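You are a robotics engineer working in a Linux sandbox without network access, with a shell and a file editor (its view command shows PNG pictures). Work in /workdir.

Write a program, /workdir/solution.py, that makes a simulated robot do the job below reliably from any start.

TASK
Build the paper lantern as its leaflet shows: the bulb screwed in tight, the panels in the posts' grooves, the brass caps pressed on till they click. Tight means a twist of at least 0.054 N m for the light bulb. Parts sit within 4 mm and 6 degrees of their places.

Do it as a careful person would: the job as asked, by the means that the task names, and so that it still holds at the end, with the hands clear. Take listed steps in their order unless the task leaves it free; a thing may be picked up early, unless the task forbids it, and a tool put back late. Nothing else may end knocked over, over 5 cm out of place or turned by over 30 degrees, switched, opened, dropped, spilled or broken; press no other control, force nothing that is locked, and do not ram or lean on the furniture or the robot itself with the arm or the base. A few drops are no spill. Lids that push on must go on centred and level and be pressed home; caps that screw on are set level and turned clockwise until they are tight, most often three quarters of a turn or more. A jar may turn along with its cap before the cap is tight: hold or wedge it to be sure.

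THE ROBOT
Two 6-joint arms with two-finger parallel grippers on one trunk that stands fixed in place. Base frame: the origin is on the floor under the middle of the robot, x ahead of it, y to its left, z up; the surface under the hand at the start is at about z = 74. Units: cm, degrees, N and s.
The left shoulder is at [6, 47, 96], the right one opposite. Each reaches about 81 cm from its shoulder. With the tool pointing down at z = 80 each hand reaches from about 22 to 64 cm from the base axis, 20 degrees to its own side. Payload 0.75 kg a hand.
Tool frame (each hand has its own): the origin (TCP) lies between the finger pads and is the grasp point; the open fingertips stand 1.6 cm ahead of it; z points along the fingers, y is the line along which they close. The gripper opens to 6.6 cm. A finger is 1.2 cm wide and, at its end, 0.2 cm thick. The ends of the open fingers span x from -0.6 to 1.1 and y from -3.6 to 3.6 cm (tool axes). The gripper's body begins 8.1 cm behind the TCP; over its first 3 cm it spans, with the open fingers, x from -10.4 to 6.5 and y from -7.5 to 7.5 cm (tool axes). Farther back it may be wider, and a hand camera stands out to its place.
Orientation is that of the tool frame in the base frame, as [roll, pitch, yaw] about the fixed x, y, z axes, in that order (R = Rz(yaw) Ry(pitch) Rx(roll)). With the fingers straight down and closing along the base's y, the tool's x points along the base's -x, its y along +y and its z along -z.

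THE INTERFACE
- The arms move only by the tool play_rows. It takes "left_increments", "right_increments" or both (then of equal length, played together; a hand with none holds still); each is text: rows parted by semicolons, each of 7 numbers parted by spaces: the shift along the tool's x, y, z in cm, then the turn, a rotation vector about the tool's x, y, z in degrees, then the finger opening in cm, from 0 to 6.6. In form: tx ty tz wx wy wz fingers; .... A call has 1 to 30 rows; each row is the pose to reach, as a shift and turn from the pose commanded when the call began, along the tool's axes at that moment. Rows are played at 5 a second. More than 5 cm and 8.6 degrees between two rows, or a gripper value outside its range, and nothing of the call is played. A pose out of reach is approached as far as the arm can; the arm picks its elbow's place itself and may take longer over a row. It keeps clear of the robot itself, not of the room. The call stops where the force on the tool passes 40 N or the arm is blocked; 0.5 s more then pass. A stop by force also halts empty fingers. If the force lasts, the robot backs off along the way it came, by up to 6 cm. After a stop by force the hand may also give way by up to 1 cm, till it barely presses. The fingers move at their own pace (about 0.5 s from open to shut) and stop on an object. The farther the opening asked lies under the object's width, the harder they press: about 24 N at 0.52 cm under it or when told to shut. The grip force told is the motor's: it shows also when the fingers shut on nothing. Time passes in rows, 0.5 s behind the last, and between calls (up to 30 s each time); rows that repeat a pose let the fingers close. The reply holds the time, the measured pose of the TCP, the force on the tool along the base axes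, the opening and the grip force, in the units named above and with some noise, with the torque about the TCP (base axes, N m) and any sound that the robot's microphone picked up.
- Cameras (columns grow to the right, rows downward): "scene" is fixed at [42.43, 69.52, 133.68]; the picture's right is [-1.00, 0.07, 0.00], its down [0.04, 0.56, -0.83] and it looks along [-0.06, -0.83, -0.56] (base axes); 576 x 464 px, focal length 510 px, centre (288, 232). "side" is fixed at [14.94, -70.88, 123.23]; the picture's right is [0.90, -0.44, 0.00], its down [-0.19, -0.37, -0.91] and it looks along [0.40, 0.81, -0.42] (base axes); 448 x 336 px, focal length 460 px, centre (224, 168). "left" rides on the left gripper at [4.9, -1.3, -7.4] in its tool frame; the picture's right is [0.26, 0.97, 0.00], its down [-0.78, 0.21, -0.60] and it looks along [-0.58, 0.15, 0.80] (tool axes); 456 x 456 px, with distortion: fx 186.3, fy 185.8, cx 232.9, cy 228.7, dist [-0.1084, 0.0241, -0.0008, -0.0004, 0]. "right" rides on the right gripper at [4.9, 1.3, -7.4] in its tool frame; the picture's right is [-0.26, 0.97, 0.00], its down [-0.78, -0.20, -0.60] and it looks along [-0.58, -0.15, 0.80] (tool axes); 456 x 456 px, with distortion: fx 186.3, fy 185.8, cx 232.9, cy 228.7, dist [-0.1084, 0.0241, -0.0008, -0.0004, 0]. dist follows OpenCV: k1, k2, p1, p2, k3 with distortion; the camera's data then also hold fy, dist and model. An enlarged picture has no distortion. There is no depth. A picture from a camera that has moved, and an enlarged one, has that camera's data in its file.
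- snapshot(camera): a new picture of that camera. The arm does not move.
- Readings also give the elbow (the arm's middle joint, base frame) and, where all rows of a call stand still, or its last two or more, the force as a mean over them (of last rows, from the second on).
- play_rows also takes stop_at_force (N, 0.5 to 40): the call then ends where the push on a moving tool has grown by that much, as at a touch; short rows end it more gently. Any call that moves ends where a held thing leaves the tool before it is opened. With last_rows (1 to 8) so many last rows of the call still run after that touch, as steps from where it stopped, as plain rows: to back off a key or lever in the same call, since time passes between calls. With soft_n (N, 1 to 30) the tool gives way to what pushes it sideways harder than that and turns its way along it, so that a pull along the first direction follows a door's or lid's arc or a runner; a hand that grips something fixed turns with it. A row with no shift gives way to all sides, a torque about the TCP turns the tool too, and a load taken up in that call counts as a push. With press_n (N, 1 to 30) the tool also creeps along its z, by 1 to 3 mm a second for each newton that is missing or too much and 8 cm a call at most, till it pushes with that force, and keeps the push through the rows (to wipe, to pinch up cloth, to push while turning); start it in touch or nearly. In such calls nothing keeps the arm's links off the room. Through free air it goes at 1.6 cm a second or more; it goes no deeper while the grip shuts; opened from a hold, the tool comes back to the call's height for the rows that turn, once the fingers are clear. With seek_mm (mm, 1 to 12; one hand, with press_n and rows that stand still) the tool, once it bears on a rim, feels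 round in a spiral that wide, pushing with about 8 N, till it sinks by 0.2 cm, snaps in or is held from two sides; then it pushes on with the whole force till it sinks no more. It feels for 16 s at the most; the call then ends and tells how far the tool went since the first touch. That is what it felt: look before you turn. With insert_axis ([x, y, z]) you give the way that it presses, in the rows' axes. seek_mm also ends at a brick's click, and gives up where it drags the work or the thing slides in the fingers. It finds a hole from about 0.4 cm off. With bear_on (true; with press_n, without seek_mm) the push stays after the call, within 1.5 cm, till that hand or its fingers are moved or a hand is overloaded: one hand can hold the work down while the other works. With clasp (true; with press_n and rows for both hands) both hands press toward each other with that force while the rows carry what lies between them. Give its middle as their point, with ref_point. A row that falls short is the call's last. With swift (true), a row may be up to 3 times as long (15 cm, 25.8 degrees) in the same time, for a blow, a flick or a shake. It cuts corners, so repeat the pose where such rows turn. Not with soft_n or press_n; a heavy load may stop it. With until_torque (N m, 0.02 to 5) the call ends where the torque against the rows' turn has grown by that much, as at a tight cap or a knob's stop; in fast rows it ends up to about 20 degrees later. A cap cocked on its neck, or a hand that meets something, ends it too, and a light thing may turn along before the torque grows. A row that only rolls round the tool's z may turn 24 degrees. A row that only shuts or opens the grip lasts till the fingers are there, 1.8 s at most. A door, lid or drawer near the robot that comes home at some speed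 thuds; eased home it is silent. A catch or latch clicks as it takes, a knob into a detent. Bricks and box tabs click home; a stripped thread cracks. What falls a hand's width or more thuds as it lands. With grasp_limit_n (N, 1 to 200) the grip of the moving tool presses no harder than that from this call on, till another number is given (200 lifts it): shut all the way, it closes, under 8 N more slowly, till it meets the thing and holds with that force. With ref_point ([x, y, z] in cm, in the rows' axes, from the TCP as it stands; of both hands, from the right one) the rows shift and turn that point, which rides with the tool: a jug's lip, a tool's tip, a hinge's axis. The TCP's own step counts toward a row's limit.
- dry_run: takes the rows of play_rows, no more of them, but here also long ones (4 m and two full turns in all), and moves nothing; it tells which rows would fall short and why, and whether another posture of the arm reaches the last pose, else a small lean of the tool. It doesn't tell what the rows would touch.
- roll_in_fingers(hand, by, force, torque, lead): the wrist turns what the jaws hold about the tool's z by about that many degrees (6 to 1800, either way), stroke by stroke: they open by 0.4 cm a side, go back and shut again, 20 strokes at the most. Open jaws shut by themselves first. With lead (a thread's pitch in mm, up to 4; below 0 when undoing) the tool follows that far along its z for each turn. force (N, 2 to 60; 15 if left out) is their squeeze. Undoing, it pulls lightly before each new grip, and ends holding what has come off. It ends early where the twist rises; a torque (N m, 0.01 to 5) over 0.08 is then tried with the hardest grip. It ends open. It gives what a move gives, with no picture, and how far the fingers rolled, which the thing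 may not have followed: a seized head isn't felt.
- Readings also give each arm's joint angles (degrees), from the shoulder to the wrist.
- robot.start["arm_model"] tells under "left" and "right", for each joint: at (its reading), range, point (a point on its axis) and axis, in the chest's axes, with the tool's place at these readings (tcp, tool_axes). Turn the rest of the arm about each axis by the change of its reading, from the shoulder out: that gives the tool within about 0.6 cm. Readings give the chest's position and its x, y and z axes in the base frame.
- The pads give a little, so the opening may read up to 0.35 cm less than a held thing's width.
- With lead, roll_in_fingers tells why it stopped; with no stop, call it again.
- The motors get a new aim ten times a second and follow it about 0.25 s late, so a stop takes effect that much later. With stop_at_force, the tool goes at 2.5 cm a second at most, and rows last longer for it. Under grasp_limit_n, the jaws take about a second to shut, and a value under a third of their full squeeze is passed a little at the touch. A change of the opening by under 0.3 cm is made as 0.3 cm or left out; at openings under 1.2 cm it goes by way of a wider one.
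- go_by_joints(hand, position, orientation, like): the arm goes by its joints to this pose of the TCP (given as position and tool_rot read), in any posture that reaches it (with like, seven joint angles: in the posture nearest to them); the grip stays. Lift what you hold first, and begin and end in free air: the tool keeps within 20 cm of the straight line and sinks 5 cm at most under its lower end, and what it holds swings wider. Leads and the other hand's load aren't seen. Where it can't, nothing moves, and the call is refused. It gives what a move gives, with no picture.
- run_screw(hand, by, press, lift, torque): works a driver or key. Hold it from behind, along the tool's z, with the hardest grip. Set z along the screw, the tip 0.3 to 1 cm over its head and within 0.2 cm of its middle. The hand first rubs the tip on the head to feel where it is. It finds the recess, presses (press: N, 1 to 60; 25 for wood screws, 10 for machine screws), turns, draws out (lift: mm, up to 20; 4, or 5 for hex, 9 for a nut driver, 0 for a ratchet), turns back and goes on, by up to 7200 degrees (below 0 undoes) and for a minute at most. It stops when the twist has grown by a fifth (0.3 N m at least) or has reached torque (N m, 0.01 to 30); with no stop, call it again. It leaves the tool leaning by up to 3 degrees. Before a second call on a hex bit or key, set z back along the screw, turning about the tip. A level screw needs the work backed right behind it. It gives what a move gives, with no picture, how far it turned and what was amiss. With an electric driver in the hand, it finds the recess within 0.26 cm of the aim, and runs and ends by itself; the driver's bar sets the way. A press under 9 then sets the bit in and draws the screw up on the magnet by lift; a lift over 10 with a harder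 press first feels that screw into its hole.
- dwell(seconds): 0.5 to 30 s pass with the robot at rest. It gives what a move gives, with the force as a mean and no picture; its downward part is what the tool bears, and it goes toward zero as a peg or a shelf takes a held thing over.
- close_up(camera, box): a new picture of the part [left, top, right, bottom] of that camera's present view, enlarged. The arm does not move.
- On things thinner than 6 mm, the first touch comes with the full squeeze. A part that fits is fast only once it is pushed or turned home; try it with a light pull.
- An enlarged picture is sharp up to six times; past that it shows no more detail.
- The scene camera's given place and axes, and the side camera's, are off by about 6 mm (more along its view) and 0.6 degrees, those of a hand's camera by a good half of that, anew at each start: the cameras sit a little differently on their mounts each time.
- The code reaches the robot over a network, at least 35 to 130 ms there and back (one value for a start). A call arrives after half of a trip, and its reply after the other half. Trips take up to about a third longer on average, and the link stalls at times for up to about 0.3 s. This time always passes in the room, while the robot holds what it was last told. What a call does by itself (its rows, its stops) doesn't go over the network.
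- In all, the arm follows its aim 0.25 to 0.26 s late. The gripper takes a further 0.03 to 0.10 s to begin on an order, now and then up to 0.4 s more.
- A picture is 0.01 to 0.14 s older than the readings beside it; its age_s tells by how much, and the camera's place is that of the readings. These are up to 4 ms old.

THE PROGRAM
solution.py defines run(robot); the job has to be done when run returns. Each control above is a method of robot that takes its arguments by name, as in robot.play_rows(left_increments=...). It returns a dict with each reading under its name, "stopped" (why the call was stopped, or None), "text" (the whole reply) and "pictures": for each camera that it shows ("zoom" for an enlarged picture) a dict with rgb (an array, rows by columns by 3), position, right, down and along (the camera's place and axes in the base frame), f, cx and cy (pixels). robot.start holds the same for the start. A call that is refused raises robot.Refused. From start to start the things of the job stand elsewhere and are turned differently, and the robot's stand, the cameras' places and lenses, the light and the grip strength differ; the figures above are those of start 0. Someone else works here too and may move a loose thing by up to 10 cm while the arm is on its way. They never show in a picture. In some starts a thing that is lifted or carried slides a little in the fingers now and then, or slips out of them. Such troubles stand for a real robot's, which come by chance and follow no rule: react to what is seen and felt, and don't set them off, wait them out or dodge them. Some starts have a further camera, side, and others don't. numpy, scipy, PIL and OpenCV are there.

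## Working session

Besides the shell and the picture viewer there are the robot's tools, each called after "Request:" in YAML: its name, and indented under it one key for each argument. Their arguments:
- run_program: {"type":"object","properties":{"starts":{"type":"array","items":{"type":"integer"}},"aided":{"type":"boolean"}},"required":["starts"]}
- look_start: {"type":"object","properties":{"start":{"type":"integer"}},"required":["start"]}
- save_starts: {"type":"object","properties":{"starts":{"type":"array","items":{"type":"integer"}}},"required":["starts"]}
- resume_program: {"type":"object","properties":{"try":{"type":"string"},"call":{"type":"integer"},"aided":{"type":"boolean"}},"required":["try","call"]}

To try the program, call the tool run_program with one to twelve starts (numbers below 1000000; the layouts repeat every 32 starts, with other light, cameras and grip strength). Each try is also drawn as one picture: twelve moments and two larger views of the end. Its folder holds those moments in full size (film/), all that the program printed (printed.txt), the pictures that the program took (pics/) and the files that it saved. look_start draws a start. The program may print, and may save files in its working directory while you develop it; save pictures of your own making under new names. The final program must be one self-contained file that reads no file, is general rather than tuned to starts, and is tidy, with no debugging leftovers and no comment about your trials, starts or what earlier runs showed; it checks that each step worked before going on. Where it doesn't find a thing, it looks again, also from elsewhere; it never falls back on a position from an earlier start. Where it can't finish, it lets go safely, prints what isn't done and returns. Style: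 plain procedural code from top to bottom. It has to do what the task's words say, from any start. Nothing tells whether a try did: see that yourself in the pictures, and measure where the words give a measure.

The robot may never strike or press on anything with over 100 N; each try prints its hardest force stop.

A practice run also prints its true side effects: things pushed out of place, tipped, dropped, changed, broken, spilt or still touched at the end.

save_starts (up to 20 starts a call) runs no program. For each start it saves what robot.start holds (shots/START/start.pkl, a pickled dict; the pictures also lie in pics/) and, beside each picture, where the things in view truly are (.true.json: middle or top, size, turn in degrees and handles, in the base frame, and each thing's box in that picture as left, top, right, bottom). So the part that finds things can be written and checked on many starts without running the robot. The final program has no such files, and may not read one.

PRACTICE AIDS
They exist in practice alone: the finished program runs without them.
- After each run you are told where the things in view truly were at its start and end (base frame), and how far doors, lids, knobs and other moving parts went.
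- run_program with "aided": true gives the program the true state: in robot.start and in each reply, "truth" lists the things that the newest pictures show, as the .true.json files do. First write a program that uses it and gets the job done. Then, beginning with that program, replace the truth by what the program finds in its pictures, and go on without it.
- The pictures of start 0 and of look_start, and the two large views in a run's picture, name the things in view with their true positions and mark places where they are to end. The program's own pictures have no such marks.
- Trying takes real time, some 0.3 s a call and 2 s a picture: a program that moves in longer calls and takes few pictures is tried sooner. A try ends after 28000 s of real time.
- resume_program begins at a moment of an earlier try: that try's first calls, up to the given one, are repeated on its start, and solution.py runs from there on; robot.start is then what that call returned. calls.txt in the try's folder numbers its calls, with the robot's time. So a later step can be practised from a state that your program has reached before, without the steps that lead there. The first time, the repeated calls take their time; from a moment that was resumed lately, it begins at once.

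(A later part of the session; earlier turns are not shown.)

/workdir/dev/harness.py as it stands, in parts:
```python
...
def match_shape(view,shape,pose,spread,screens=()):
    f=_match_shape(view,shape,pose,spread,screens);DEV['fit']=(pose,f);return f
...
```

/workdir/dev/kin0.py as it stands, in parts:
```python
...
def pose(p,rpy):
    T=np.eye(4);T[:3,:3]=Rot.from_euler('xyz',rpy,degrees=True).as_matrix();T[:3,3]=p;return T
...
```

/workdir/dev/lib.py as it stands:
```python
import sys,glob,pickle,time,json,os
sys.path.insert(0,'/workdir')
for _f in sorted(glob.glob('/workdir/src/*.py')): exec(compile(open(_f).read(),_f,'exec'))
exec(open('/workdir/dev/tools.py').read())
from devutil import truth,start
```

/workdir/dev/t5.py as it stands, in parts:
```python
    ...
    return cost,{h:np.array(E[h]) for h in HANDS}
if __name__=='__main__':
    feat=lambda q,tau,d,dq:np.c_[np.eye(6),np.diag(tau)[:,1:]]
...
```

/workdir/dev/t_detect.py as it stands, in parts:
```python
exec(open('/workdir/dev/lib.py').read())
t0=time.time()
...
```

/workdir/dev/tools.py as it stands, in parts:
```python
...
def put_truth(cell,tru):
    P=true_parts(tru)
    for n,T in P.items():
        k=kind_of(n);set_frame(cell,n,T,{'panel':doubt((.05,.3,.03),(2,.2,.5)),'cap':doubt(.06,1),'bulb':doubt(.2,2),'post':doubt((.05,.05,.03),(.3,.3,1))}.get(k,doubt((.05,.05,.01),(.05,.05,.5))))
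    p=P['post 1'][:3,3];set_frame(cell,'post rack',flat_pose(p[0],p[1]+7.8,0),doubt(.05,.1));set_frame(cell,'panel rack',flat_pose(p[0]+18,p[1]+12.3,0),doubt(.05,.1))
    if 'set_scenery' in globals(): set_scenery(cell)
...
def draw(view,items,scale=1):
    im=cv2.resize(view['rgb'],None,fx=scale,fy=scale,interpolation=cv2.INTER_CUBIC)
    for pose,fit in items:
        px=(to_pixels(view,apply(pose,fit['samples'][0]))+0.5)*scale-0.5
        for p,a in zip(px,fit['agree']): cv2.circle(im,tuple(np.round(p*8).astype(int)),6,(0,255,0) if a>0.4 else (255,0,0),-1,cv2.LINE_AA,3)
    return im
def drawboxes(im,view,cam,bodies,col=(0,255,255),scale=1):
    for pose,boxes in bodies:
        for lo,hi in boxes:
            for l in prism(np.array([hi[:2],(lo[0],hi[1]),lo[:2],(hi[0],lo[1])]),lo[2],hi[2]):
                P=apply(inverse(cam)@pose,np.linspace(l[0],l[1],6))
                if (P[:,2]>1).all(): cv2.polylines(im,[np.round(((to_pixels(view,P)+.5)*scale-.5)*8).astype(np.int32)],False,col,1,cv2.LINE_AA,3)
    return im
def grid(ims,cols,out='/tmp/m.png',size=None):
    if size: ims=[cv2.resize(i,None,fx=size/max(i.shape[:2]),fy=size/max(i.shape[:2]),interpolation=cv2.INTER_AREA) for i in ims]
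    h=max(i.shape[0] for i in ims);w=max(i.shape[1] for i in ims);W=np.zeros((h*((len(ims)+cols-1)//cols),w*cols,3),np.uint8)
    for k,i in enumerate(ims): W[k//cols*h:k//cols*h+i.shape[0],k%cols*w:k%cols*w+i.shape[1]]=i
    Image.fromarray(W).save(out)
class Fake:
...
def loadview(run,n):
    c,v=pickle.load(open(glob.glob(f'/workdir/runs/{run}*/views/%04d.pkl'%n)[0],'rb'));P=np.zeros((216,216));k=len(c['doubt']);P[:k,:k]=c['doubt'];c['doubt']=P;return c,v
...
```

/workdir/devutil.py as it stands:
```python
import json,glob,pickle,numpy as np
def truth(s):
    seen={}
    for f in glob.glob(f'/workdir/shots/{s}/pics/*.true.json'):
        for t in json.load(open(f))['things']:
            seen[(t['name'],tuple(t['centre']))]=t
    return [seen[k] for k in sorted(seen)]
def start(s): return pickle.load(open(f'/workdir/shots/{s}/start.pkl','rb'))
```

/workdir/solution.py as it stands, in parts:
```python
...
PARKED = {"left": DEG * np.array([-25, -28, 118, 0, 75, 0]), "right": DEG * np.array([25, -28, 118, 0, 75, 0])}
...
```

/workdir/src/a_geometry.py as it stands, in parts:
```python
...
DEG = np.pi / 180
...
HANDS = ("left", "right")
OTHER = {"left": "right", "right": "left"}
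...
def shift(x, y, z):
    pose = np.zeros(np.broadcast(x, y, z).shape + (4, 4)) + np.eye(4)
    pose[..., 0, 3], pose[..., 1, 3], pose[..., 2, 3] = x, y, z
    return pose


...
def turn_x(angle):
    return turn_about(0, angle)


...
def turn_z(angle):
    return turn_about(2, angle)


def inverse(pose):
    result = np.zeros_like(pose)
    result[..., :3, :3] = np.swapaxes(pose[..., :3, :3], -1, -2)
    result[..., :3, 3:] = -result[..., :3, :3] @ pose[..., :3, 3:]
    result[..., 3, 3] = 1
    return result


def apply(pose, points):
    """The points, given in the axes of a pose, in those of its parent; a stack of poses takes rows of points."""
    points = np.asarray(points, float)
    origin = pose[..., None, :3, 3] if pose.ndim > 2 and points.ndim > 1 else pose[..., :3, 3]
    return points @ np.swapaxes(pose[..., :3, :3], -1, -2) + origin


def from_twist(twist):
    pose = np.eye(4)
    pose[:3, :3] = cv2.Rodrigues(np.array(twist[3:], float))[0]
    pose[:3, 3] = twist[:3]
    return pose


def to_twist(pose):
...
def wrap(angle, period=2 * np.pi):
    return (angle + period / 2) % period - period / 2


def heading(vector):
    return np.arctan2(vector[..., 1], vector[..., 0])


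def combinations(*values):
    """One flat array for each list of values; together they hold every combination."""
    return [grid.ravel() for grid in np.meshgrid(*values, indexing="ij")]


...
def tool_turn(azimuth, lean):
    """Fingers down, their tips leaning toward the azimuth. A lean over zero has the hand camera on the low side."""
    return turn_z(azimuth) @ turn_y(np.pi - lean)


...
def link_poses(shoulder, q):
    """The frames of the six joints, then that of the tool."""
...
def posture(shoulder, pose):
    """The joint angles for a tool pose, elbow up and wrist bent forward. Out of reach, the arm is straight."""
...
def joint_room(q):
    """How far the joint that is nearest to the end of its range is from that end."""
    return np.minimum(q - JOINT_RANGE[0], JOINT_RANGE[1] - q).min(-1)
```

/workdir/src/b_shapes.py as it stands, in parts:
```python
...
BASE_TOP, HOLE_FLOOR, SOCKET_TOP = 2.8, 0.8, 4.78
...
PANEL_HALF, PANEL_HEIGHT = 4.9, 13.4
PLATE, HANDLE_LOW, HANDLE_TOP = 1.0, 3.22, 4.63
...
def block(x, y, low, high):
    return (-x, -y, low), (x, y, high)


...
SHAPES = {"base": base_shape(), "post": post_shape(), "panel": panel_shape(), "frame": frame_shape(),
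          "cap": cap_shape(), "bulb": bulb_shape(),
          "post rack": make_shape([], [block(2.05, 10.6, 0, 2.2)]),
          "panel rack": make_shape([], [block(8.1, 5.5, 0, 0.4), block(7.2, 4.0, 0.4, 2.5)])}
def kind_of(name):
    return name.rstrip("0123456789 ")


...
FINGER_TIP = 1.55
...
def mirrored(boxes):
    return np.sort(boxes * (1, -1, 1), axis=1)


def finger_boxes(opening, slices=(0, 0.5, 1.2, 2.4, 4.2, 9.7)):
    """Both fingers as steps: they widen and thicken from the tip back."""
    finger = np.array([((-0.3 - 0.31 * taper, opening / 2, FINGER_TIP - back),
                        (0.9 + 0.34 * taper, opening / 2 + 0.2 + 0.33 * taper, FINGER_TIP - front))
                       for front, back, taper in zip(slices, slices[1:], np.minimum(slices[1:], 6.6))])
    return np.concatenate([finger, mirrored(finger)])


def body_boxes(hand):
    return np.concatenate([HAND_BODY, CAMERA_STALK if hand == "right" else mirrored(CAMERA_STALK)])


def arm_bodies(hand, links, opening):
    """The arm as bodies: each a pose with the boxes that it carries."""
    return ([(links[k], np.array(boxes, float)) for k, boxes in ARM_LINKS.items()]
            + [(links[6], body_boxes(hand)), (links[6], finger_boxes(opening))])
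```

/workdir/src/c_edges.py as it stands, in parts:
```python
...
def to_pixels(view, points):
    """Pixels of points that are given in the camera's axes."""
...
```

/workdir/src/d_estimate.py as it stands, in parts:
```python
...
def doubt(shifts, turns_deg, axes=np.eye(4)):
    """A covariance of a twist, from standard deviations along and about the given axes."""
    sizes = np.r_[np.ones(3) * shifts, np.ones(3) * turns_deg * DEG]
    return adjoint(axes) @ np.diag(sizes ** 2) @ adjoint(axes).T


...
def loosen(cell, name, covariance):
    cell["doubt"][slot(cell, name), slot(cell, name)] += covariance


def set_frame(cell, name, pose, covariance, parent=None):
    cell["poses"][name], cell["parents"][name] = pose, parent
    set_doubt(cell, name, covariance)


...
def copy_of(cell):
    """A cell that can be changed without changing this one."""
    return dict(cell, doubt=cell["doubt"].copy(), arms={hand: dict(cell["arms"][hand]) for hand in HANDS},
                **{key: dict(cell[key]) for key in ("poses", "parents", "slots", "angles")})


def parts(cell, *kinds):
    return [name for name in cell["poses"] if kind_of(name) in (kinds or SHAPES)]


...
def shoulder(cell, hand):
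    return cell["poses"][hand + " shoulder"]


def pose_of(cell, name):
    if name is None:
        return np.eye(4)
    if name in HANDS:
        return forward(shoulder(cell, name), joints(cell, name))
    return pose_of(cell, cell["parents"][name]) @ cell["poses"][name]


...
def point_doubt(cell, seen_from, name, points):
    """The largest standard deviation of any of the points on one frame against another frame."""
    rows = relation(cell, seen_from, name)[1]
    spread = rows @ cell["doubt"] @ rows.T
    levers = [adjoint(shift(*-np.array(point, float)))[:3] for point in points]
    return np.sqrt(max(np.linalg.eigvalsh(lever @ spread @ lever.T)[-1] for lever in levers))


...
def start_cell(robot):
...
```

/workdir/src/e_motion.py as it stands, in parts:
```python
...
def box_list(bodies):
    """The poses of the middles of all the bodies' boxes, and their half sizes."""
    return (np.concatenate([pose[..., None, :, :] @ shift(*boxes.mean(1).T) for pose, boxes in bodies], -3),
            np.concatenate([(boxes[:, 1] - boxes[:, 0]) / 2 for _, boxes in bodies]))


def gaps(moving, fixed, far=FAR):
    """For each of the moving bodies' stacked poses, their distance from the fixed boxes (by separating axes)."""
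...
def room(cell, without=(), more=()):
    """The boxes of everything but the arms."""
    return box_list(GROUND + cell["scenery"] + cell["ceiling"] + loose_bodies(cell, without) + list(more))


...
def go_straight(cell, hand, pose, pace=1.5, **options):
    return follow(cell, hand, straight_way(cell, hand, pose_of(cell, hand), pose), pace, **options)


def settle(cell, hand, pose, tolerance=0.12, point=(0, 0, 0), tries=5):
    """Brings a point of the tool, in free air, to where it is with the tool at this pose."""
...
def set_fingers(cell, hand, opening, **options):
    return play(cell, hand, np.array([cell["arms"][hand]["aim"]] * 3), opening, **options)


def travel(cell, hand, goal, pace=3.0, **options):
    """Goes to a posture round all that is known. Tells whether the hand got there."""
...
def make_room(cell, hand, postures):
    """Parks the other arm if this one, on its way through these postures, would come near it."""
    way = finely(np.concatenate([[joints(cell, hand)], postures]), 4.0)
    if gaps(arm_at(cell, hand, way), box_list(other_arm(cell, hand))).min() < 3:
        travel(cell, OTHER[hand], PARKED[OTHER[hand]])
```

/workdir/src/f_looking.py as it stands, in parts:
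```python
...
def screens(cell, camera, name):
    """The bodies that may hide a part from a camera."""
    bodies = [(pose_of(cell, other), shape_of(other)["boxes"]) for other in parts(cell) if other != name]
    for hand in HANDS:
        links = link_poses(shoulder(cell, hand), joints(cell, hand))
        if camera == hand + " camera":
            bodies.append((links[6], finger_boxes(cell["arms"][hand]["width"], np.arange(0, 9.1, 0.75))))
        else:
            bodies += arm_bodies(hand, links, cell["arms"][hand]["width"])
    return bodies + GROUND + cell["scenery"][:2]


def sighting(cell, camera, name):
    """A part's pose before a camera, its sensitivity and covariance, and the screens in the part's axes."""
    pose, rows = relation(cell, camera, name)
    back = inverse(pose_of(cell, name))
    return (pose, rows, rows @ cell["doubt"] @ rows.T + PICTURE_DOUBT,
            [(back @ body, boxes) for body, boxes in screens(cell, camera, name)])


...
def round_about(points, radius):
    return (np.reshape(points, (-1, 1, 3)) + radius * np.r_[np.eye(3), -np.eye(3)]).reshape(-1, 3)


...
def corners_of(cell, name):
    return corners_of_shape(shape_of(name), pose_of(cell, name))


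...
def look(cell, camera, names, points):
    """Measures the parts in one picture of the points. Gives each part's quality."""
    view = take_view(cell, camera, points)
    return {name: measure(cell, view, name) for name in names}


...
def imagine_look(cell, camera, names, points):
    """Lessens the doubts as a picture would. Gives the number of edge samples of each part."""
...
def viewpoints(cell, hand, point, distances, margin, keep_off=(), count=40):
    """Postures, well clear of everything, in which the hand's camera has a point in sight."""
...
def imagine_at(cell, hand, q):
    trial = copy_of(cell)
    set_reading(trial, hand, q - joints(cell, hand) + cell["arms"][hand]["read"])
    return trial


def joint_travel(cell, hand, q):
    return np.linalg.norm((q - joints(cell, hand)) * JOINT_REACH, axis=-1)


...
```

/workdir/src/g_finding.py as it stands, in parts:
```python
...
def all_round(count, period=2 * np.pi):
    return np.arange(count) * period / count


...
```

```bash
cd /workdir
cat > src/h_grips.py <<'E'


# ---------------------------------------------------------------- ways to hold the parts
# A grip is a pose of the tool in the part's axes. Each has a cost; ease is the opposite of cost.

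BACK = 4.5


def grip_set(kind, grips, cost, width, opening, squeeze, rise):
    """The grips that keep the hand's body off the part, and how the part is taken and lifted."""
    body = [(grips, np.concatenate([body_boxes(hand) for hand in HANDS]))]
    keep = gaps(body, box_list([(np.eye(4), SHAPES[kind]["boxes"])])) > 0.7
    return {"grips": grips[keep], "cost": cost[keep], "width": width, "opening": opening, "squeeze": squeeze,
            "rise": rise}


def base_grips():
    azimuth, lean = combinations(all_round(24), np.arange(0, 46, 15) * DEG)
    low_edge = FINGER_TIP * np.cos(lean) + 0.9 * np.sin(lean)
    grips = shift(0, 0, BASE_TOP + 0.4 + low_edge) @ tool_turn(azimuth, lean) @ shift(-0.3, 0, 0)
    grips[:, :2, 3] -= 0.8 * grips[:, :2, 2]
    return grip_set("base", grips, (lean / (35 * DEG)) ** 2, 3.15, 5.5, 200, 4.5)


def post_grips():
    height, azimuth, lean = combinations([8, 9.5, 11, 12.5, 14], all_round(4), np.arange(-60, 71, 10) * DEG)
    cost = ((height - 9) / 4) ** 2 + ((np.abs(lean) - 40 * DEG) / (30 * DEG)) ** 2 + 1.0 * (lean <= 0)
    return grip_set("post", shift(0, 0, height) @ tool_turn(azimuth, lean), cost, 1.6, 3.4, 200, 4.5)


def panel_grips():
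    along, azimuth, lean = combinations(np.arange(-3.75, 3.1, 0.75), all_round(2), np.arange(-70, 71, 10) * DEG)
    grips = turn_z(azimuth) @ shift(along, 0, PANEL_HEIGHT - 0.35) @ tool_turn(0, lean)
    grips = np.where((lean < 0)[:, None, None], turn_z(np.pi) @ grips, grips)
    return grip_set("panel", grips, (along / 3.5) ** 2 + (lean / (50 * DEG)) ** 2, 0.5, 2.2, 200, 4.5)


def frame_grips():
    azimuth, lean = combinations(all_round(2), np.arange(-30, 61, 10) * DEG)
    grips = shift(0, 0, HANDLE_TOP - 0.6) @ tool_turn(azimuth, lean)
    return grip_set("frame", grips, ((lean - 15 * DEG) / (35 * DEG)) ** 2, 1.22, 3.4, 200, 4.5)


def round_grips(height, pull):
    azimuth, lean = combinations(all_round(24), np.arange(-110, 111, 10) * DEG)
    return shift(0, 0, height) @ tool_turn(azimuth, lean) @ shift(-0.3, 0, -pull), lean


def cap_grips():
    grips, lean = round_grips(1.3, 0.95)
    return grip_set("cap", grips, 0 * lean, 1.7, 3.4, 200, 3.5)


def bulb_grips():
    grips, lean = round_grips(5.35, 0.3)
    return grip_set("bulb", grips, 0 * lean, 3.45, 5.6, 12, 4.5)


GRIPS = {"base": base_grips(), "post": post_grips(), "panel": panel_grips(), "frame": frame_grips(),
         "cap": cap_grips(), "bulb": bulb_grips()}


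def clearance(cell, hand, tools, opening, fixed):
    """The room that an arm has at these tool poses. The fingertips may come right down to the table."""
    base = shoulder(cell, hand)
    *body, fingers = arm_bodies(hand, link_poses(base, posture(base, tools)), opening)
    lowered = np.concatenate([shift(0, 0, -0.6) @ fixed[0][:1], fixed[0][1:]]), fixed[1]
    return np.minimum(gaps(body, fixed, 2.0) - 0.5, gaps([fingers], lowered, 1.5))


def ease(cell, hand, name, places, before, rise=None, most=1200):
    """For each place of a part and each grip, how easily a hand comes and goes there, added to an ease before."""
    holding = GRIPS[kind_of(name)]
    rise = holding["rise"] if rise is None else rise
    result = np.zeros((len(places), len(holding["grips"]))) + before
    level = np.abs(places[:, 2, :3] @ holding["grips"][:, :3, 1].T) < 0.12
    place, grip = np.nonzero(np.isfinite(result) & level)
    tools = places[place] @ holding["grips"][grip]
    qs = posture(shoulder(cell, hand), np.array([tools, shift(0, 0, rise) @ tools, tools @ shift(0, 0, -BACK)]))
    bend = joint_room(qs).min(0) / DEG
    score = result[place, grip] - (np.maximum(12 - bend, 0) / 8) ** 2
    best = np.flatnonzero((bend > 1) & (tools[:, 2, 2] < -0.2))
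    best = best[np.argsort(-score[best])[:most]]
    fixed, free = room(cell, [name]), np.full(len(best), 1.5)
    for up, back in ((0, 0), (0, 0.5), (0, 1), (0.33, 0), (0.66, 0), (1, 0)):
        if len(best):
            passing = shift(0, 0, up * rise) @ tools[best] @ shift(0, 0, -back * BACK)
            free = np.minimum(free, clearance(cell, hand, passing, holding["width" if up else "opening"], fixed))
            best, free = best[free > 0.2], free[free > 0.2]
    result[:] = -np.inf
    result[place[best], grip[best]] = score[best] - (np.maximum(1.2 - free, 0) / 0.6) ** 2
    return result


def ease_of_taking(cell, hand, name):
    return ease(cell, hand, name, pose_of(cell, name)[None], -GRIPS[kind_of(name)]["cost"])[0]


def best_move(cell, name, places, costs=0, hands=HANDS, rise=None):
    """The easiest way to carry a part to one of the places: its ease, the hand, the grip and the place's index."""
    moves = []
    for hand in hands:
        scores = ease(cell, hand, name, places, ease_of_taking(cell, hand, name) - np.reshape(costs, (-1, 1)), rise)
        place, grip = np.unravel_index(np.argmax(scores), scores.shape)
        moves.append((scores[place, grip], hand, GRIPS[kind_of(name)]["grips"][grip], place))
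    return max(moves, key=lambda move: move[0])
E
cat > dev/t_plan.py <<'E'
exec(open('/workdir/dev/lib.py').read())
def lean_of(T): return round(np.arccos(-T[2,2])/DEG*(1 if T[2,0]<=0 else -1)),round(heading(T[:3,2])/DEG)
def mk(s):
    cell=start_cell(Fake(start(s)));put_truth(cell,truth(s));return cell
if __name__=='__main__':
  print({k:len(v['grips']) for k,v in GRIPS.items()})
  for s in (0,1,3):
    cell=mk(s)
    for n in parts(cell,*GRIPS):
        out=[]
        for h in HANDS:
            t=time.time();e=ease_of_taking(cell,h,n);g=GRIPS[kind_of(n)]['grips'][np.argmax(e)]
            out.append((h,int(np.isfinite(e).sum()),round(e.max(),2),lean_of(pose_of(cell,n)@g),round(time.time()-t,2)))
        print(s,n,out)
E
OMP_NUM_THREADS=1 python3 dev/t_plan.py 2>&1 | sed 's/np.float64//g'
```

```text
{'base': 96, 'post': 208, 'panel': 280, 'frame': 20, 'cap': 552, 'bulb': 552}
0 cap 1 [('left', 0, (-inf), (160, 36), 0.0), ('right', 10, (-0.42), (0, 36), 0.01)]
0 cap 2 [('left', 1, (-1.06), (20, -7), 0.01), ('right', 1, (-1.06), (20, -7), 0.01)]
0 cap 3 [('left', 0, (-inf), (160, 21), 0.0), ('right', 0, (-inf), (160, 21), 0.0)]
0 cap 4 [('left', 0, (-inf), (160, -163), 0.0), ('right', 0, (-inf), (160, -163), 0.0)]
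0 base [('left', 12, (-0.73), (30, -71), 0.01), ('right', 12, (-0.73), (30, 34), 0.01)]
0 post 1 [('left', 86, (-0.69), (20, 90), 0.06), ('right', 73, (-0.02), (40, 90), 0.05)]
0 post 2 [('left', 87, (-1.66), (70, 0), 0.07), ('right', 4, (-4.04), (-40, 90), 0.01)]
0 post 3 [('left', 90, (-1.69), (70, 0), 0.07), ('right', 0, (-inf), (-60, -90), 0.01)]
0 post 4 [('left', 126, (-0.02), (40, -90), 0.08), ('right', 0, (-inf), (-60, 90), 0.0)]
0 frame [('left', 0, (-inf), (-30, 92), 0.0), ('right', 7, (-0.02), (10, 92), 0.01)]
0 bulb [('left', 0, (-inf), (171, -108), 0.0), ('right', 0, (-inf), (171, -108), 0.0)]
0 panel 1 [('left', 212, (0.0), (0, -90), 0.13), ('right', 0, (-inf), (-60, -90), 0.0)]
0 panel 2 [('left', 127, (-0.39), (0, -90), 0.09), ('right', 0, (-inf), (-60, -90), 0.0)]
0 panel 3 [('left', 98, (-0.82), (0, -90), 0.07), ('right', 0, (-inf), (-60, -90), 0.0)]
0 panel 4 [('left', 106, (-0.52), (-20, -90), 0.06), ('right', 0, (-inf), (-60, -90), 0.0)]
1 cap 1 [('left', 0, (-inf), (160, -93), 0.0), ('right', 5, (-0.42), (0, -93), 0.01)]
1 cap 2 [('left', 0, (-inf), (160, -10), 0.0), ('right', 10, (-0.42), (0, -145), 0.01)]
1 cap 3 [('left', 0, (-inf), (160, 105), 0.0), ('right', 0, (-inf), (160, 105), 0.0)]
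1 cap 4 [('left', 0, (-inf), (160, -53), 0.0), ('right', 11, (-0.42), (0, 172), 0.01)]
1 base [('left', 0, (-inf), (0, -177), 0.0), ('right', 58, (0.0), (0, -177), 0.04)]
1 post 1 [('left', 0, (-inf), (-60, 90), 0.01), ('right', 132, (-0.02), (40, 90), 0.09)]
1 post 2 [('left', 34, (-2.02), (40, 0), 0.03), ('right', 86, (-1.66), (70, 0), 0.07)]
1 post 3 [('left', 64, (-1.66), (70, 0), 0.05), ('right', 65, (-1.66), (70, 0), 0.05)]
1 post 4 [('left', 110, (-0.02), (40, -90), 0.07), ('right', 48, (-1.66), (70, 0), 0.04)]
1 frame [('left', 0, (-inf), (-30, 68), 0.0), ('right', 12, (-0.02), (10, -112), 0.01)]
1 bulb [('left', 0, (-inf), (171, -109), 0.0), ('right', 0, (-inf), (171, -109), 0.0)]
1 panel 1 [('left', 102, (-0.37), (-20, -90), 0.06), ('right', 102, (-0.37), (-20, 90), 0.06)]
1 panel 2 [('left', 23, (-1.85), (-40, -90), 0.03), ('right', 23, (-1.85), (-40, 90), 0.03)]
1 panel 3 [('left', 14, (-2.54), (-50, -90), 0.01), ('right', 14, (-2.54), (-50, 90), 0.02)]
1 panel 4 [('left', 0, (-inf), (-60, -90), 0.0), ('right', 0, (-inf), (-60, -90), 0.0)]
3 cap 1 [('left', 0, (-inf), (160, -29), 0.0), ('right', 13, (-0.42), (0, -164), 0.01)]
3 cap 2 [('left', 0, (-inf), (160, 0), 0.0), ('right', 0, (-inf), (160, 0), 0.0)]
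3 cap 3 [('left', 1, (-2.08), (30, -59), 0.01), ('right', 9, (-0.42), (0, 121), 0.01)]
3 cap 4 [('left', 0, (-inf), (160, 153), 0.0), ('right', 14, (-0.42), (0, 18), 0.01)]
3 base [('left', 5, (-1.99), (30, -26), 0.01), ('right', 13, (-0.73), (30, 34), 0.01)]
3 post 1 [('left', 72, (-1.25), (10, 90), 0.05), ('right', 96, (-0.02), (40, 90), 0.06)]
3 post 2 [('left', 77, (-2.02), (40, 0), 0.06), ('right', 36, (-2.02), (40, 0), 0.03)]
3 post 3 [('left', 81, (-2.02), (40, 180), 0.07), ('right', 0, (-inf), (-60, -90), 0.01)]
3 post 4 [('left', 115, (-0.02), (40, -90), 0.07), ('right', 0, (-inf), (-60, 90), 0.01)]
3 frame [('left', 0, (-inf), (-30, 84), 0.0), ('right', 8, (-0.02), (10, 84), 0.01)]
3 bulb [('left', 0, (-inf), (171, -126), 0.0), ('right', 0, (-inf), (171, -126), 0.0)]
3 panel 1 [('left', 208, (0.0), (0, -90), 0.14), ('right', 39, (-1.88), (50, 90), 0.03)]
3 panel 2 [('left', 130, (-0.39), (0, 90), 0.08), ('right', 6, (-3.67), (60, 90), 0.01)]
3 panel 3 [('left', 108, (-0.8), (0, -90), 0.07), ('right', 0, (-inf), (-60, -90), 0.0)]
3 panel 4 [('left', 130, (-0.09), (10, -90), 0.07), ('right', 0, (-inf), (-60, -90), 0.0)]
```

```bash
cd /workdir && python3 - <<'E'
import re
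p='src/b_shapes.py';s=open(p).read()
old=s[s.index('def finger_boxes'):s.index('def body_boxes')]
new='''def finger_bodies(tool, opening, slices=(0, 0.5, 1.2, 2.4, 4.2, 9.7)):
    """Both fingers as steps: they widen and thicken from the tip back."""
    finger = np.array([((-0.3 - 0.31 * taper, 0, FINGER_TIP - back),
                        (0.9 + 0.34 * taper, 0.2 + 0.33 * taper, FINGER_TIP - front))
                       for front, back, taper in zip(slices, slices[1:], np.minimum(slices[1:], 6.6))])
    return [(tool @ shift(0, opening / 2, 0), finger), (tool @ shift(0, -opening / 2, 0), mirrored(finger))]


'''
s=s.replace(old,new).replace("+ [(links[6], body_boxes(hand)), (links[6], finger_boxes(opening))])","+ [(links[6], body_boxes(hand))] + finger_bodies(links[6], opening))")
open(p,'w').write(s)
p='src/f_looking.py';s=open(p).read()
s=s.replace('bodies.append((links[6], finger_boxes(cell["arms"][hand]["width"], np.arange(0, 9.1, 0.75))))','bodies += finger_bodies(links[6], cell["arms"][hand]["width"], np.arange(0, 9.1, 0.75))')
s+='''

def sharpen(cell, name, against, points, tolerance, names, helper=None, keep_off=(), rounds=4):
    """Looks at the named parts till some points of one are known well against another frame.

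    The helper is a hand that may go elsewhere to look. Gives each part's best quality, None if it was hidden.
    """
    qualities, used = dict.fromkeys(names), set()
    for done in range(rounds):
        before = point_doubt(cell, against, name, points)
        if done and before < tolerance:
            break
        shown = round_about(np.concatenate([corners_of(cell, part) for part in names]), 0.6)
        options = [(camera, None) for camera in cell["lenses"] if camera not in used]
        if helper:
            middle = apply(pose_of(cell, name), points).mean(0)
            options += [(helper + " camera", q) for q in viewpoints(cell, helper, middle, (14, 34), 3, keep_off, 20)]
        worth = []
        for camera, q in options:
            trial = copy_of(cell) if q is None else imagine_at(cell, helper, q)
            imagine_look(trial, camera, names, shown)
            effort = 0 if q is None else 0.15 + joint_travel(cell, helper, q) / 400
            worth.append(np.log(before / max(point_doubt(trial, against, name, points), 0.8 * tolerance)) - effort)
        if not options or (done and max(worth) < 0.05):
            break
        camera, q = options[np.argmax(worth)]
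        if q is None or travel(cell, helper, q, hold=1):
            used.add(camera)
            for part, quality in look(cell, camera, names, shown).items():
                qualities[part] = quality if qualities[part] is None else max(qualities[part], quality or 0)
    return qualities
'''
open(p,'w').write(s)
E
cat > src/h_grips.py <<'E'


# ---------------------------------------------------------------- ways to hold the parts
# A grip is a pose of the tool in the part's axes. A round part that is taken askew turns as the
# fingers shut, so each grip has a second pose for when it is held. Ease is the opposite of cost.

BACK, SPARE = 4.5, 0.9


def grip_set(kind, grips, cost, width, squeeze=200, held=None):
    body = [(grips, np.concatenate([body_boxes(hand) for hand in HANDS]))]
    keep = gaps(body, box_list([(np.eye(4), SHAPES[kind]["boxes"])])) > 0.7
    return {"taken": grips[keep], "held": (grips if held is None else held)[keep], "cost": cost[keep],
            "width": (width + 0 * cost)[keep], "squeeze": squeeze}


def base_grips():
    azimuth, lean = combinations(all_round(24), np.arange(0, 46, 15) * DEG)
    low_edge = FINGER_TIP * np.cos(lean) + 0.6 * np.sin(lean)
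    grips = shift(0, 0, BASE_TOP + 0.4 + low_edge) @ tool_turn(azimuth, lean) @ shift(-0.3, 0, 0)
    grips[:, :2, 3] -= 0.5 * grips[:, :2, 2]
    return grip_set("base", grips, (lean / (35 * DEG)) ** 2, 3.15)


def post_grips():
    height, azimuth, lean = combinations([8, 9.5, 11, 12.5, 14], all_round(4), np.arange(-60, 71, 10) * DEG)
    cost = ((height - 9) / 4) ** 2 + ((np.abs(lean) - 40 * DEG) / (30 * DEG)) ** 2 + 1.0 * (lean <= 0)
    return grip_set("post", shift(0, 0, height) @ tool_turn(azimuth, lean) @ shift(-0.3, 0, 0), cost, 1.6)


def panel_grips():
    along, azimuth, lean = combinations(np.arange(-3.75, 3.8, 0.75), all_round(2), np.arange(-70, 71, 10) * DEG)
    grips = turn_z(azimuth) @ shift(along, 0, PANEL_HEIGHT - 0.3) @ tool_turn(0, lean) @ shift(-0.3, 0, 0)
    return grip_set("panel", grips, (along / 3.5) ** 2 + (lean / (50 * DEG)) ** 2, 0.5)


def frame_grips():
    azimuth, lean = combinations(all_round(2), np.arange(-30, 61, 10) * DEG)
    grips = shift(0, 0, HANDLE_TOP - 0.6) @ tool_turn(azimuth, lean) @ shift(-0.3, 0, 0)
    return grip_set("frame", grips, ((lean - 15 * DEG) / (35 * DEG)) ** 2, 1.22)


def round_grips(kind, height, pull, width, squeeze, skews):
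    """Grips all round a body of revolution; and, for one that lies, grips that are askew to it."""
    leans = np.arange(-130, 131, 10) * DEG
    azimuth, lean, skew = np.c_[combinations(all_round(24), leans, [0]), combinations([0, np.pi], leans, skews)]
    endways = np.abs(skew) > 60 * DEG
    taken, held = (shift(0, 0, height) @ turn_x(turn) @ tool_turn(azimuth, lean) @ shift(-0.3, 0, -pull)
                   for turn in (skew, endways * np.sign(skew) * np.pi / 2))
    widths = np.where(endways, 2.7 + 0.4 * np.abs(np.cos(skew)), width + 2 * np.abs(skew))
    return grip_set(kind, taken, (wrap(skew, np.pi / 2) / (25 * DEG)) ** 2 + 0.7 * endways, widths, squeeze, held)


GRIPS = {"base": base_grips(), "post": post_grips(), "panel": panel_grips(), "frame": frame_grips(),
         "cap": round_grips("cap", 1.3, 0.95, 1.7, 200, DEG * np.array([-105, -90, -75, -30, -15, 15, 30, 75, 90, 105])),
         "bulb": round_grips("bulb", 5.35, 0.3, 3.45, 12, DEG * np.array([-30, -15, 15, 30]))}


def clearance(cell, hand, tools, opening, fixed):
    """The room that an arm has at these tool poses. The fingertips may come right down to the table."""
    base = shoulder(cell, hand)
    bodies = arm_bodies(hand, link_poses(base, posture(base, tools)), opening)
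    lowered = np.concatenate([shift(0, 0, -0.8) @ fixed[0][:1], fixed[0][1:]]), fixed[1]
    return np.minimum(gaps(bodies[:-2], fixed, 2.0) - 0.5, gaps(bodies[-2:], lowered, 1.5))


def ease(cell, hand, name, places, state, before, rise=4.5, most=1200):
    """For each place of a part and each grip, how easily a hand comes and goes there, added to an ease before."""
    grips, widths = GRIPS[kind_of(name)][state], GRIPS[kind_of(name)]["width"]
    result = np.zeros((len(places), len(grips))) + before
    place, grip = np.nonzero(np.isfinite(result) & (np.abs(places[:, 2, :3] @ grips[:, :3, 1].T) < 0.12))
    tools = places[place] @ grips[grip]
    qs = posture(shoulder(cell, hand), np.array([tools, shift(0, 0, rise) @ tools, tools @ shift(0, 0, -BACK)]))
    bend = joint_room(qs).min(0) / DEG
    score = result[place, grip] - (np.maximum(12 - bend, 0) / 8) ** 2
    best = np.flatnonzero((bend > 1) & (tools[:, 2, 2] < -0.2))
    best = best[np.argsort(-score[best])[:most]]
    fixed, free = room(cell, [name]), np.full(len(best), 1.5)
    for up, back in ((0, 0), (0, 0.5), (0, 1), (0.33, 0), (0.66, 0), (1, 0)):
        if len(best):
            passing = shift(0, 0, up * rise) @ tools[best] @ shift(0, 0, -back * BACK)
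            free = np.minimum(free, clearance(cell, hand, passing, widths[grip[best]] + SPARE * (up == 0), fixed))
            best, free = best[free > 0.2], free[free > 0.2]
    result[:] = -np.inf
    result[place[best], grip[best]] = score[best] - (np.maximum(1.2 - free, 0) / 0.6) ** 2
    return result


def ease_of_taking(cell, hand, name):
    return ease(cell, hand, name, pose_of(cell, name)[None], "taken", -GRIPS[kind_of(name)]["cost"])[0]


def best_move(cell, name, places, costs=0, rise=4.5):
    """The easiest way to carry a part to one of the places: its ease, the hand, the grip's and the place's index."""
    moves = []
    for hand in HANDS:
        scores = ease(cell, hand, name, places, "held", ease_of_taking(cell, hand, name) - np.reshape(costs, (-1, 1)), rise)
        place, grip = np.unravel_index(np.argmax(scores), scores.shape)
        moves.append((scores[place, grip], hand, grip, place))
    return max(moves, key=lambda move: move[0])
E
cat > src/i_handling.py <<'E'


# ---------------------------------------------------------------- taking, carrying and letting go

def go_to(cell, hand, tool, **options):
    """Brings the tool to a pose through free air, with the other arm out of the way."""
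    q = posture(shoulder(cell, hand), tool)
    make_room(cell, hand, [q])
    return travel(cell, hand, q, **options) or (
        travel(cell, OTHER[hand], PARKED[OTHER[hand]]) and travel(cell, hand, q, **options))


def widest_opening(cell, hand, name, tool, width):
    """An opening that leaves the fingers as much room outside as inside."""
    spares = np.arange(SPARE, 2.3, 0.2)
    free = clearance(cell, hand, np.array([tool] * len(spares)), width + spares, room(cell, [name]))
    return min(6.6, width + spares[np.argmax(np.minimum(free + 0.1, spares / 2) + 0.05 * spares)])


def slide_doubt(cell, name, shifts, turns_deg):
    """How a held part may move between the pads."""
    return doubt((shifts, 0.03, shifts), (0.7, turns_deg, 0.7), inverse(cell["poses"][name]))


def pick_up(cell, hand, name, grip, rise=4.5):
    """Looks at a part once more, takes it and lifts it. Tells whether the hand has it."""
    holding, arm = GRIPS[kind_of(name)], cell["arms"][hand]
    taken, held, width = (holding[key][grip] for key in ("taken", "held", "width"))
    planned = pose_of(cell, name) @ taken
    opening = widest_opening(cell, hand, name, planned, width)
    if not go_to(cell, hand, planned @ shift(0, 0, -BACK), opening=opening, hold=1):
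        return False
    if not sharpen(cell, name, hand, [taken[:3, 3]], 0.12, [name], rounds=3)[name]:
        return False
    tool = pose_of(cell, name) @ taken
    make_room(cell, hand, [posture(shoulder(cell, hand), tool)])
    go_straight(cell, hand, tool @ shift(0, 0, -2.8))
    settle(cell, hand, tool @ shift(0, 0, -2.8), 0.2)
    go_straight(cell, hand, tool, 1.0)
    settle(cell, hand, tool, 0.18, tries=3)
    set_fingers(cell, hand, 0, grasp_limit_n=holding["squeeze"])
    miss = to_twist(inverse(pose_of(cell, hand)) @ tool) * (1, 0, 1, 0, 1, 0)
    set_frame(cell, name, from_twist(miss) @ inverse(held), doubt(0.01, 0.1), hand)
    loosen(cell, name, slide_doubt(cell, name, 0.15, 2))
    arm["holds"] = name
    go_straight(cell, hand, shift(0, 0, rise) @ pose_of(cell, hand), 1.2)
    return arm["width"] > 0.2


def let_go(cell, hand, pose, covariance, parent=None):
    """Opens the fingers and draws back. The part is taken to be at this pose."""
    arm = cell["arms"][hand]
    name, arm["holds"], tool = arm["holds"], None, pose_of(cell, hand)
    set_frame(cell, name, pose, covariance, parent)
    set_fingers(cell, hand, widest_opening(cell, hand, name, tool, arm["width"] + 0.2))
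    go_straight(cell, hand, tool @ shift(0, 0, -BACK))


def tool_for(cell, hand, place):
    """The tool's pose that brings the held part to a place."""
    return place @ inverse(cell["poses"][cell["arms"][hand]["holds"]])
E
sed -i "s/\['grips'\]/['taken']/g" dev/t_plan.py; OMP_NUM_THREADS=1 python3 dev/t_plan.py 2>&1 | sed 's/np.float64//g' | grep -v 'post\|panel'
```

```text
0 cap 1 [('left', 24, (-1.18), (20, -54), 0.02), ('right', 109, (-0.1), (0, 36), 0.06)]
0 cap 2 [('left', 25, (-0.48), (20, -7), 0.03), ('right', 42, (-0.48), (20, -7), 0.03)]
0 cap 3 [('left', 0, (-inf), (140, 21), 0.03), ('right', 0, (-inf), (140, 21), 0.0)]
0 cap 4 [('left', 0, (-inf), (140, -163), 0.0), ('right', 0, (-inf), (140, -163), 0.0)]
0 base [('left', 12, (-0.73), (30, -71), 0.01), ('right', 12, (-0.73), (30, 34), 0.01)]
0 frame [('left', 0, (-inf), (-30, 92), 0.0), ('right', 7, (-0.02), (10, 92), 0.01)]
0 bulb [('left', 0, (-inf), (151, -108), 0.0), ('right', 0, (-inf), (151, -108), 0.01)]
1 cap 1 [('left', 0, (-inf), (140, -93), 0.0), ('right', 47, (-0.28), (-10, 87), 0.04)]
1 cap 2 [('left', 0, (-inf), (140, -10), 0.0), ('right', 128, (-0.11), (0, -10), 0.06)]
1 cap 3 [('left', 0, (-inf), (140, 105), 0.02), ('right', 0, (-inf), (140, 105), 0.01)]
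1 cap 4 [('left', 0, (-inf), (140, -53), 0.0), ('right', 108, (-0.11), (0, -53), 0.05)]
1 base [('left', 0, (-inf), (0, -177), 0.0), ('right', 58, (0.0), (0, -177), 0.02)]
1 frame [('left', 0, (-inf), (-30, 68), 0.0), ('right', 12, (-0.02), (10, -112), 0.01)]
1 bulb [('left', 0, (-inf), (151, -109), 0.0), ('right', 0, (-inf), (151, -109), 0.01)]
3 cap 1 [('left', 5, (-1.89), (-30, -44), 0.01), ('right', 126, (-0.1), (0, -164), 0.05)]
3 cap 2 [('left', 0, (-inf), (140, 0), 0.0), ('right', 48, (-0.97), (10, -90), 0.03)]
3 cap 3 [('left', 5, (-1.51), (-30, -74), 0.01), ('right', 115, (-0.1), (0, 121), 0.05)]
3 cap 4 [('left', 0, (-inf), (140, 153), 0.0), ('right', 142, (-0.1), (0, 18), 0.06)]
3 base [('left', 4, (-2.18), (30, -26), 0.01), ('right', 13, (-0.73), (30, 34), 0.01)]
3 frame [('left', 0, (-inf), (-30, 84), 0.0), ('right', 9, (-0.02), (10, 84), 0.01)]
3 bulb [('left', 5, (-0.47), (11, -126), 0.02), ('right', 9, (-1.65), (51, 88), 0.02)]
```

```bash
cd /workdir && cat > /tmp/a.py <<'E'
exec(open('/workdir/dev/t_plan.py').read().split("if __name__")[0])
ims=[]
for s,c in ((0,'side'),(0,'right'),(1,'side'),(1,'right')):
    cell=mk(s);v=cell['lenses'][c+' camera'];cam=pose_of(cell,c+' camera')
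    im=cv2.resize(v['rgb'],None,fx=3,fy=3,interpolation=cv2.INTER_CUBIC)
    drawboxes(im,v,cam,cell['scenery'][2:]+[(pose_of(cell,'bulb'),SHAPES['bulb']['boxes'])],scale=3)
    p=to_pixels(v,apply(inverse(cam),apply(pose_of(cell,'bulb'),(0,0,3))))*3
    x,y=np.clip(p-250,0,np.array(im.shape[1::-1])-500).astype(int);ims.append(im[y:y+500,x:x+500])
grid(ims,2)
for t in truth(0):
    if not any(k in t['name'] for k in ('post','panel')): print(t['name'],t['centre'],t['size'],t.get('yaw'))
print(start(0)['arm_model']['left'])
E
python3 /tmp/a.py
```

```text
lantern base [49.4, 0.5, 76.4] [14.0, 14.0, 4.8] 94.0
lantern top frame [54.3, -17.5, 76.3] [13.4, 13.4, 4.6] -88.0
light bulb [41.3, -21.4, 75.5] [3.5, 3.5, 7.3] 72.0
yellow valve [36.6, -29.3, 78.2] [2.9, 2.9, 7.8] -90.0
{'at': [40.26, 6.07, 0.0, 79.74, -0.05, 95.17, 40.1], 'range': [[-175.0, 175.0], [-104.0, 70.0], [0.0, 0.0], [2.0, 178.0], [-175.0, 175.0], [-105.0, 126.0], [-175.0, 175.0]], 'point': [[6.0, 47.0, -4.81], [6.0, 47.0, 0.0], [6.0, 47.0, 0.0], [12.94, 41.12, 29.2], [28.16, 28.23, 30.66], [35.77, 21.78, 31.39], [35.64, 21.91, 20.92]], 'axis': [[0.0, 0.0, -1.0], [0.6463, 0.7631, 0.0], [0.0, 0.0, 0.0], [0.6463, 0.7631, 0.0], [-0.761, 0.6446, -0.073], [0.6463, 0.7631, 0.0009], [0.0126, -0.0118, 0.9999]], 'slides': [False, False, False, False, False, False, False], 'tcp': [35.53, 22.02, 11.42], 'tool_axes': [[-0.9999, 0.0019, 0.0118], [0.002, 0.9999, 0.0118], [-0.0118, 0.0118, -0.9999]]}
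```

View /tmp/m.png

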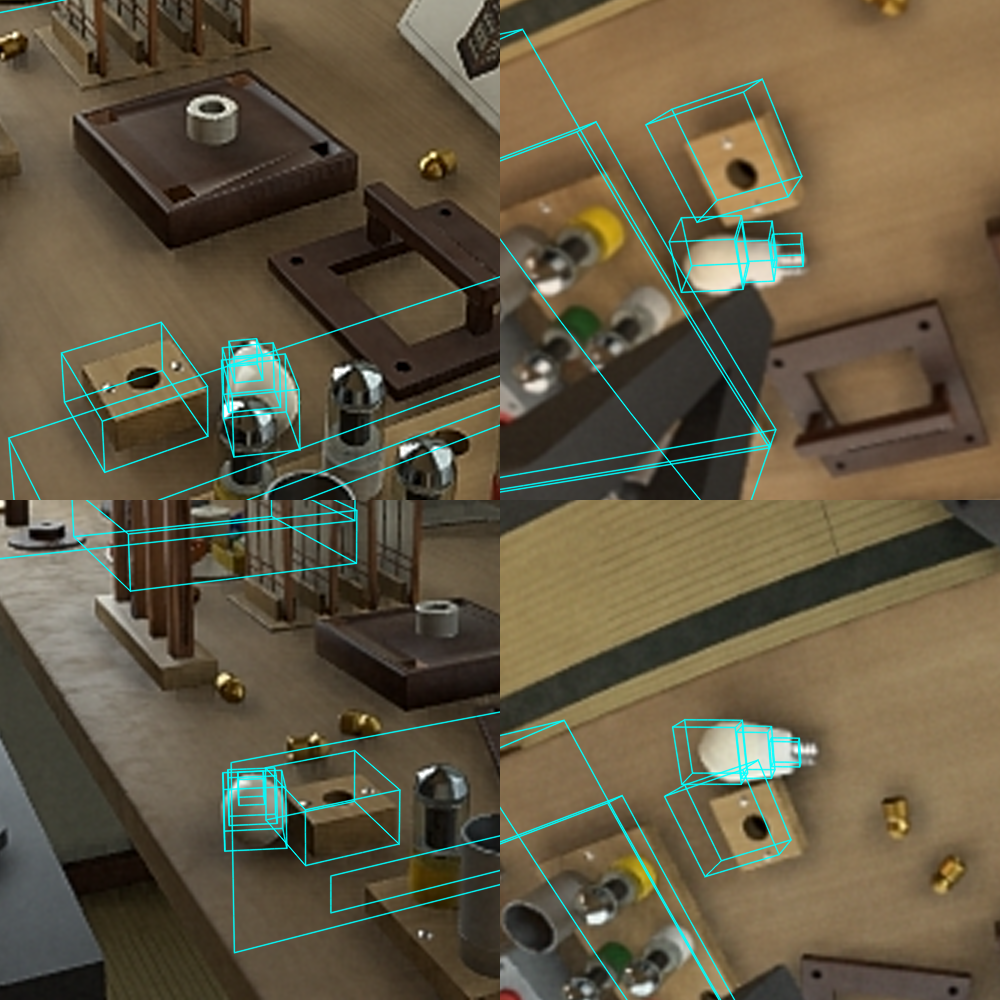

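```bash
cd /workdir && ls runs; grep -n "bulb" runs/010*/log.txt | head; cat > /tmp/a.py <<'E'
exec(open('/workdir/dev/lib.py').read())
import re
ids=[int(m) for m in re.findall(r'see (\d+) right bulb',open(glob.glob('runs/010*/log.txt')[0]).read())]
ids+=[int(m) for m in re.findall(r'see (\d+) right frame',open(glob.glob('runs/010*/log.txt')[0]).read())]
ims=[]
for n in ids:
    c,v=loadview('010',n);cam=pose_of(c,v['camera'])
    im=cv2.resize(v['rgb'],None,fx=1,fy=1)
    drawboxes(im,v,cam,[(shift(35.5,-19.3,74),np.array([block(2,2,0,2.2)]))]);ims.append(im)
grid(ims,3)
E
python3 /tmp/a.py
```

```text
002_start5
003_start0
004_start0
005_start0
006_start0
007_start0
007_start1
007_start3
008_start5
009_start0
010_start0
51:[46 147s]    see 46 right bulb q0.41 n228 s3 REJECTED [-0.01 -0.21  0.21] [-1.9 -0.1 -0.1]
53:[48 150s]    see 48 right bulb q0.43 n217 s2  [ 0.12 -0.08  0.16] [-0.4 -2.4  0.1]
55:[50 156s]    see 50 right bulb q0.31 n250 s10 REJECTED [-0.01  0.03  0.17] [-0.3  1.   0.1]
57:[52 159s]    see 52 right bulb q0.32 n231 s3 REJECTED [0.12 0.05 0.09] [-0.2  0.3 -0. ]
```

View /tmp/m.png

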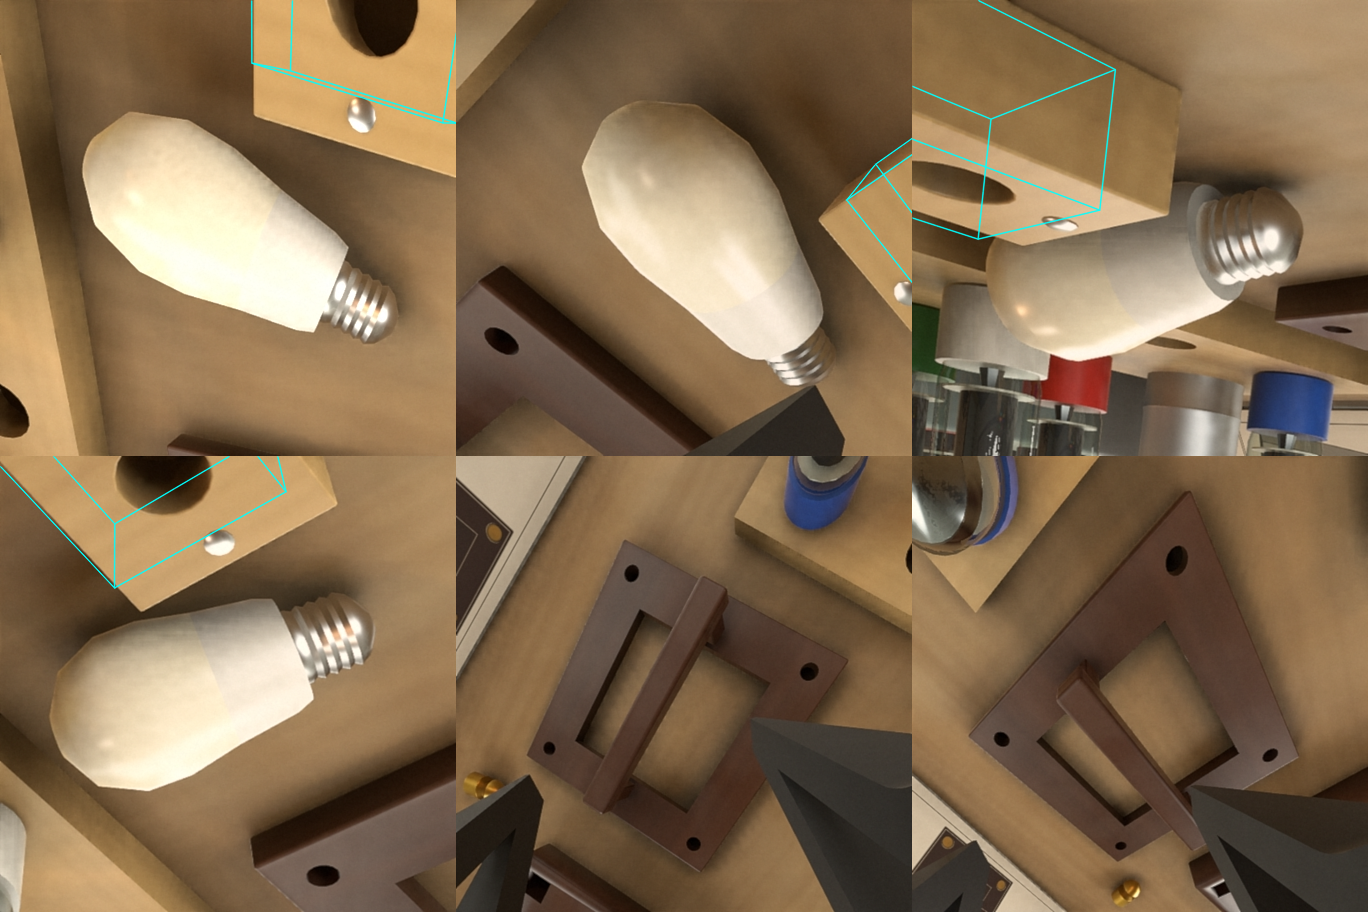

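```bash
cd /workdir && cat > /tmp/a.py <<'E'
exec(open('/workdir/dev/lib.py').read())
from scipy.optimize import least_squares
# hand-picked corners of the stand
obs=[(46,(255,115),(1,-1,1)),(48,(820-456,217),(1,-1,1)),(50,(1168-912,216),(1,1,1)),(50,(1180-912,88),(1,1,0)),(50,(1027-912,245),(1,-1,1)),(52,(141,611-456),(1,-1,1)),(52,(336,505-456),(1,1,1))]
V={n:loadview('010',n) for n in (46,48,50,52)}
def res(p):
    r=[]
    for n,px,(a,b,t) in obs:
        c,v=V[n];r+=list(to_pixels(v,apply(inverse(pose_of(c,v['camera'])),[p[0],p[1] if b<0 else p[2],74+t*p[3]]))-px)
    return r
f=least_squares(res,[38,-21,-17,2.2]);print(f.x,np.round(f.fun))
ims=[]
for n,(c,v) in V.items():
    pose,rows,spread,hid=sighting(c,v['camera'],'bulb');f=match_shape(v,SHAPES['bulb'],pose,spread+doubt(.1,1),hid);print(f['quality'],f['count'],f['twist'])
    ims.append(draw(v,[(pose@from_twist(f['twist']),f)],1.5))
grid(ims,2)
E
python3 /tmp/a.py
```

```text
[ 38.41 -21.28 -16.76   2.06] [ 0.  2. -2.  2. -1. -1.  2. -2. -3.  0.  0. -0. -2.  0.]
0.7022151834342448 230 [-0.11 -0.14 -0.02  0.01 -0.02 -0.  ]
0.6349381995861093 196 [ 0.03  0.02  0.03  0.03 -0.03 -0.  ]
0.5822383701909116 154 [-0.12  0.02 -0.02 -0.    0.04  0.01]
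0.6205136940743277 190 [-0.23 -0.13 -0.13  0.03  0.01  0.  ]
```

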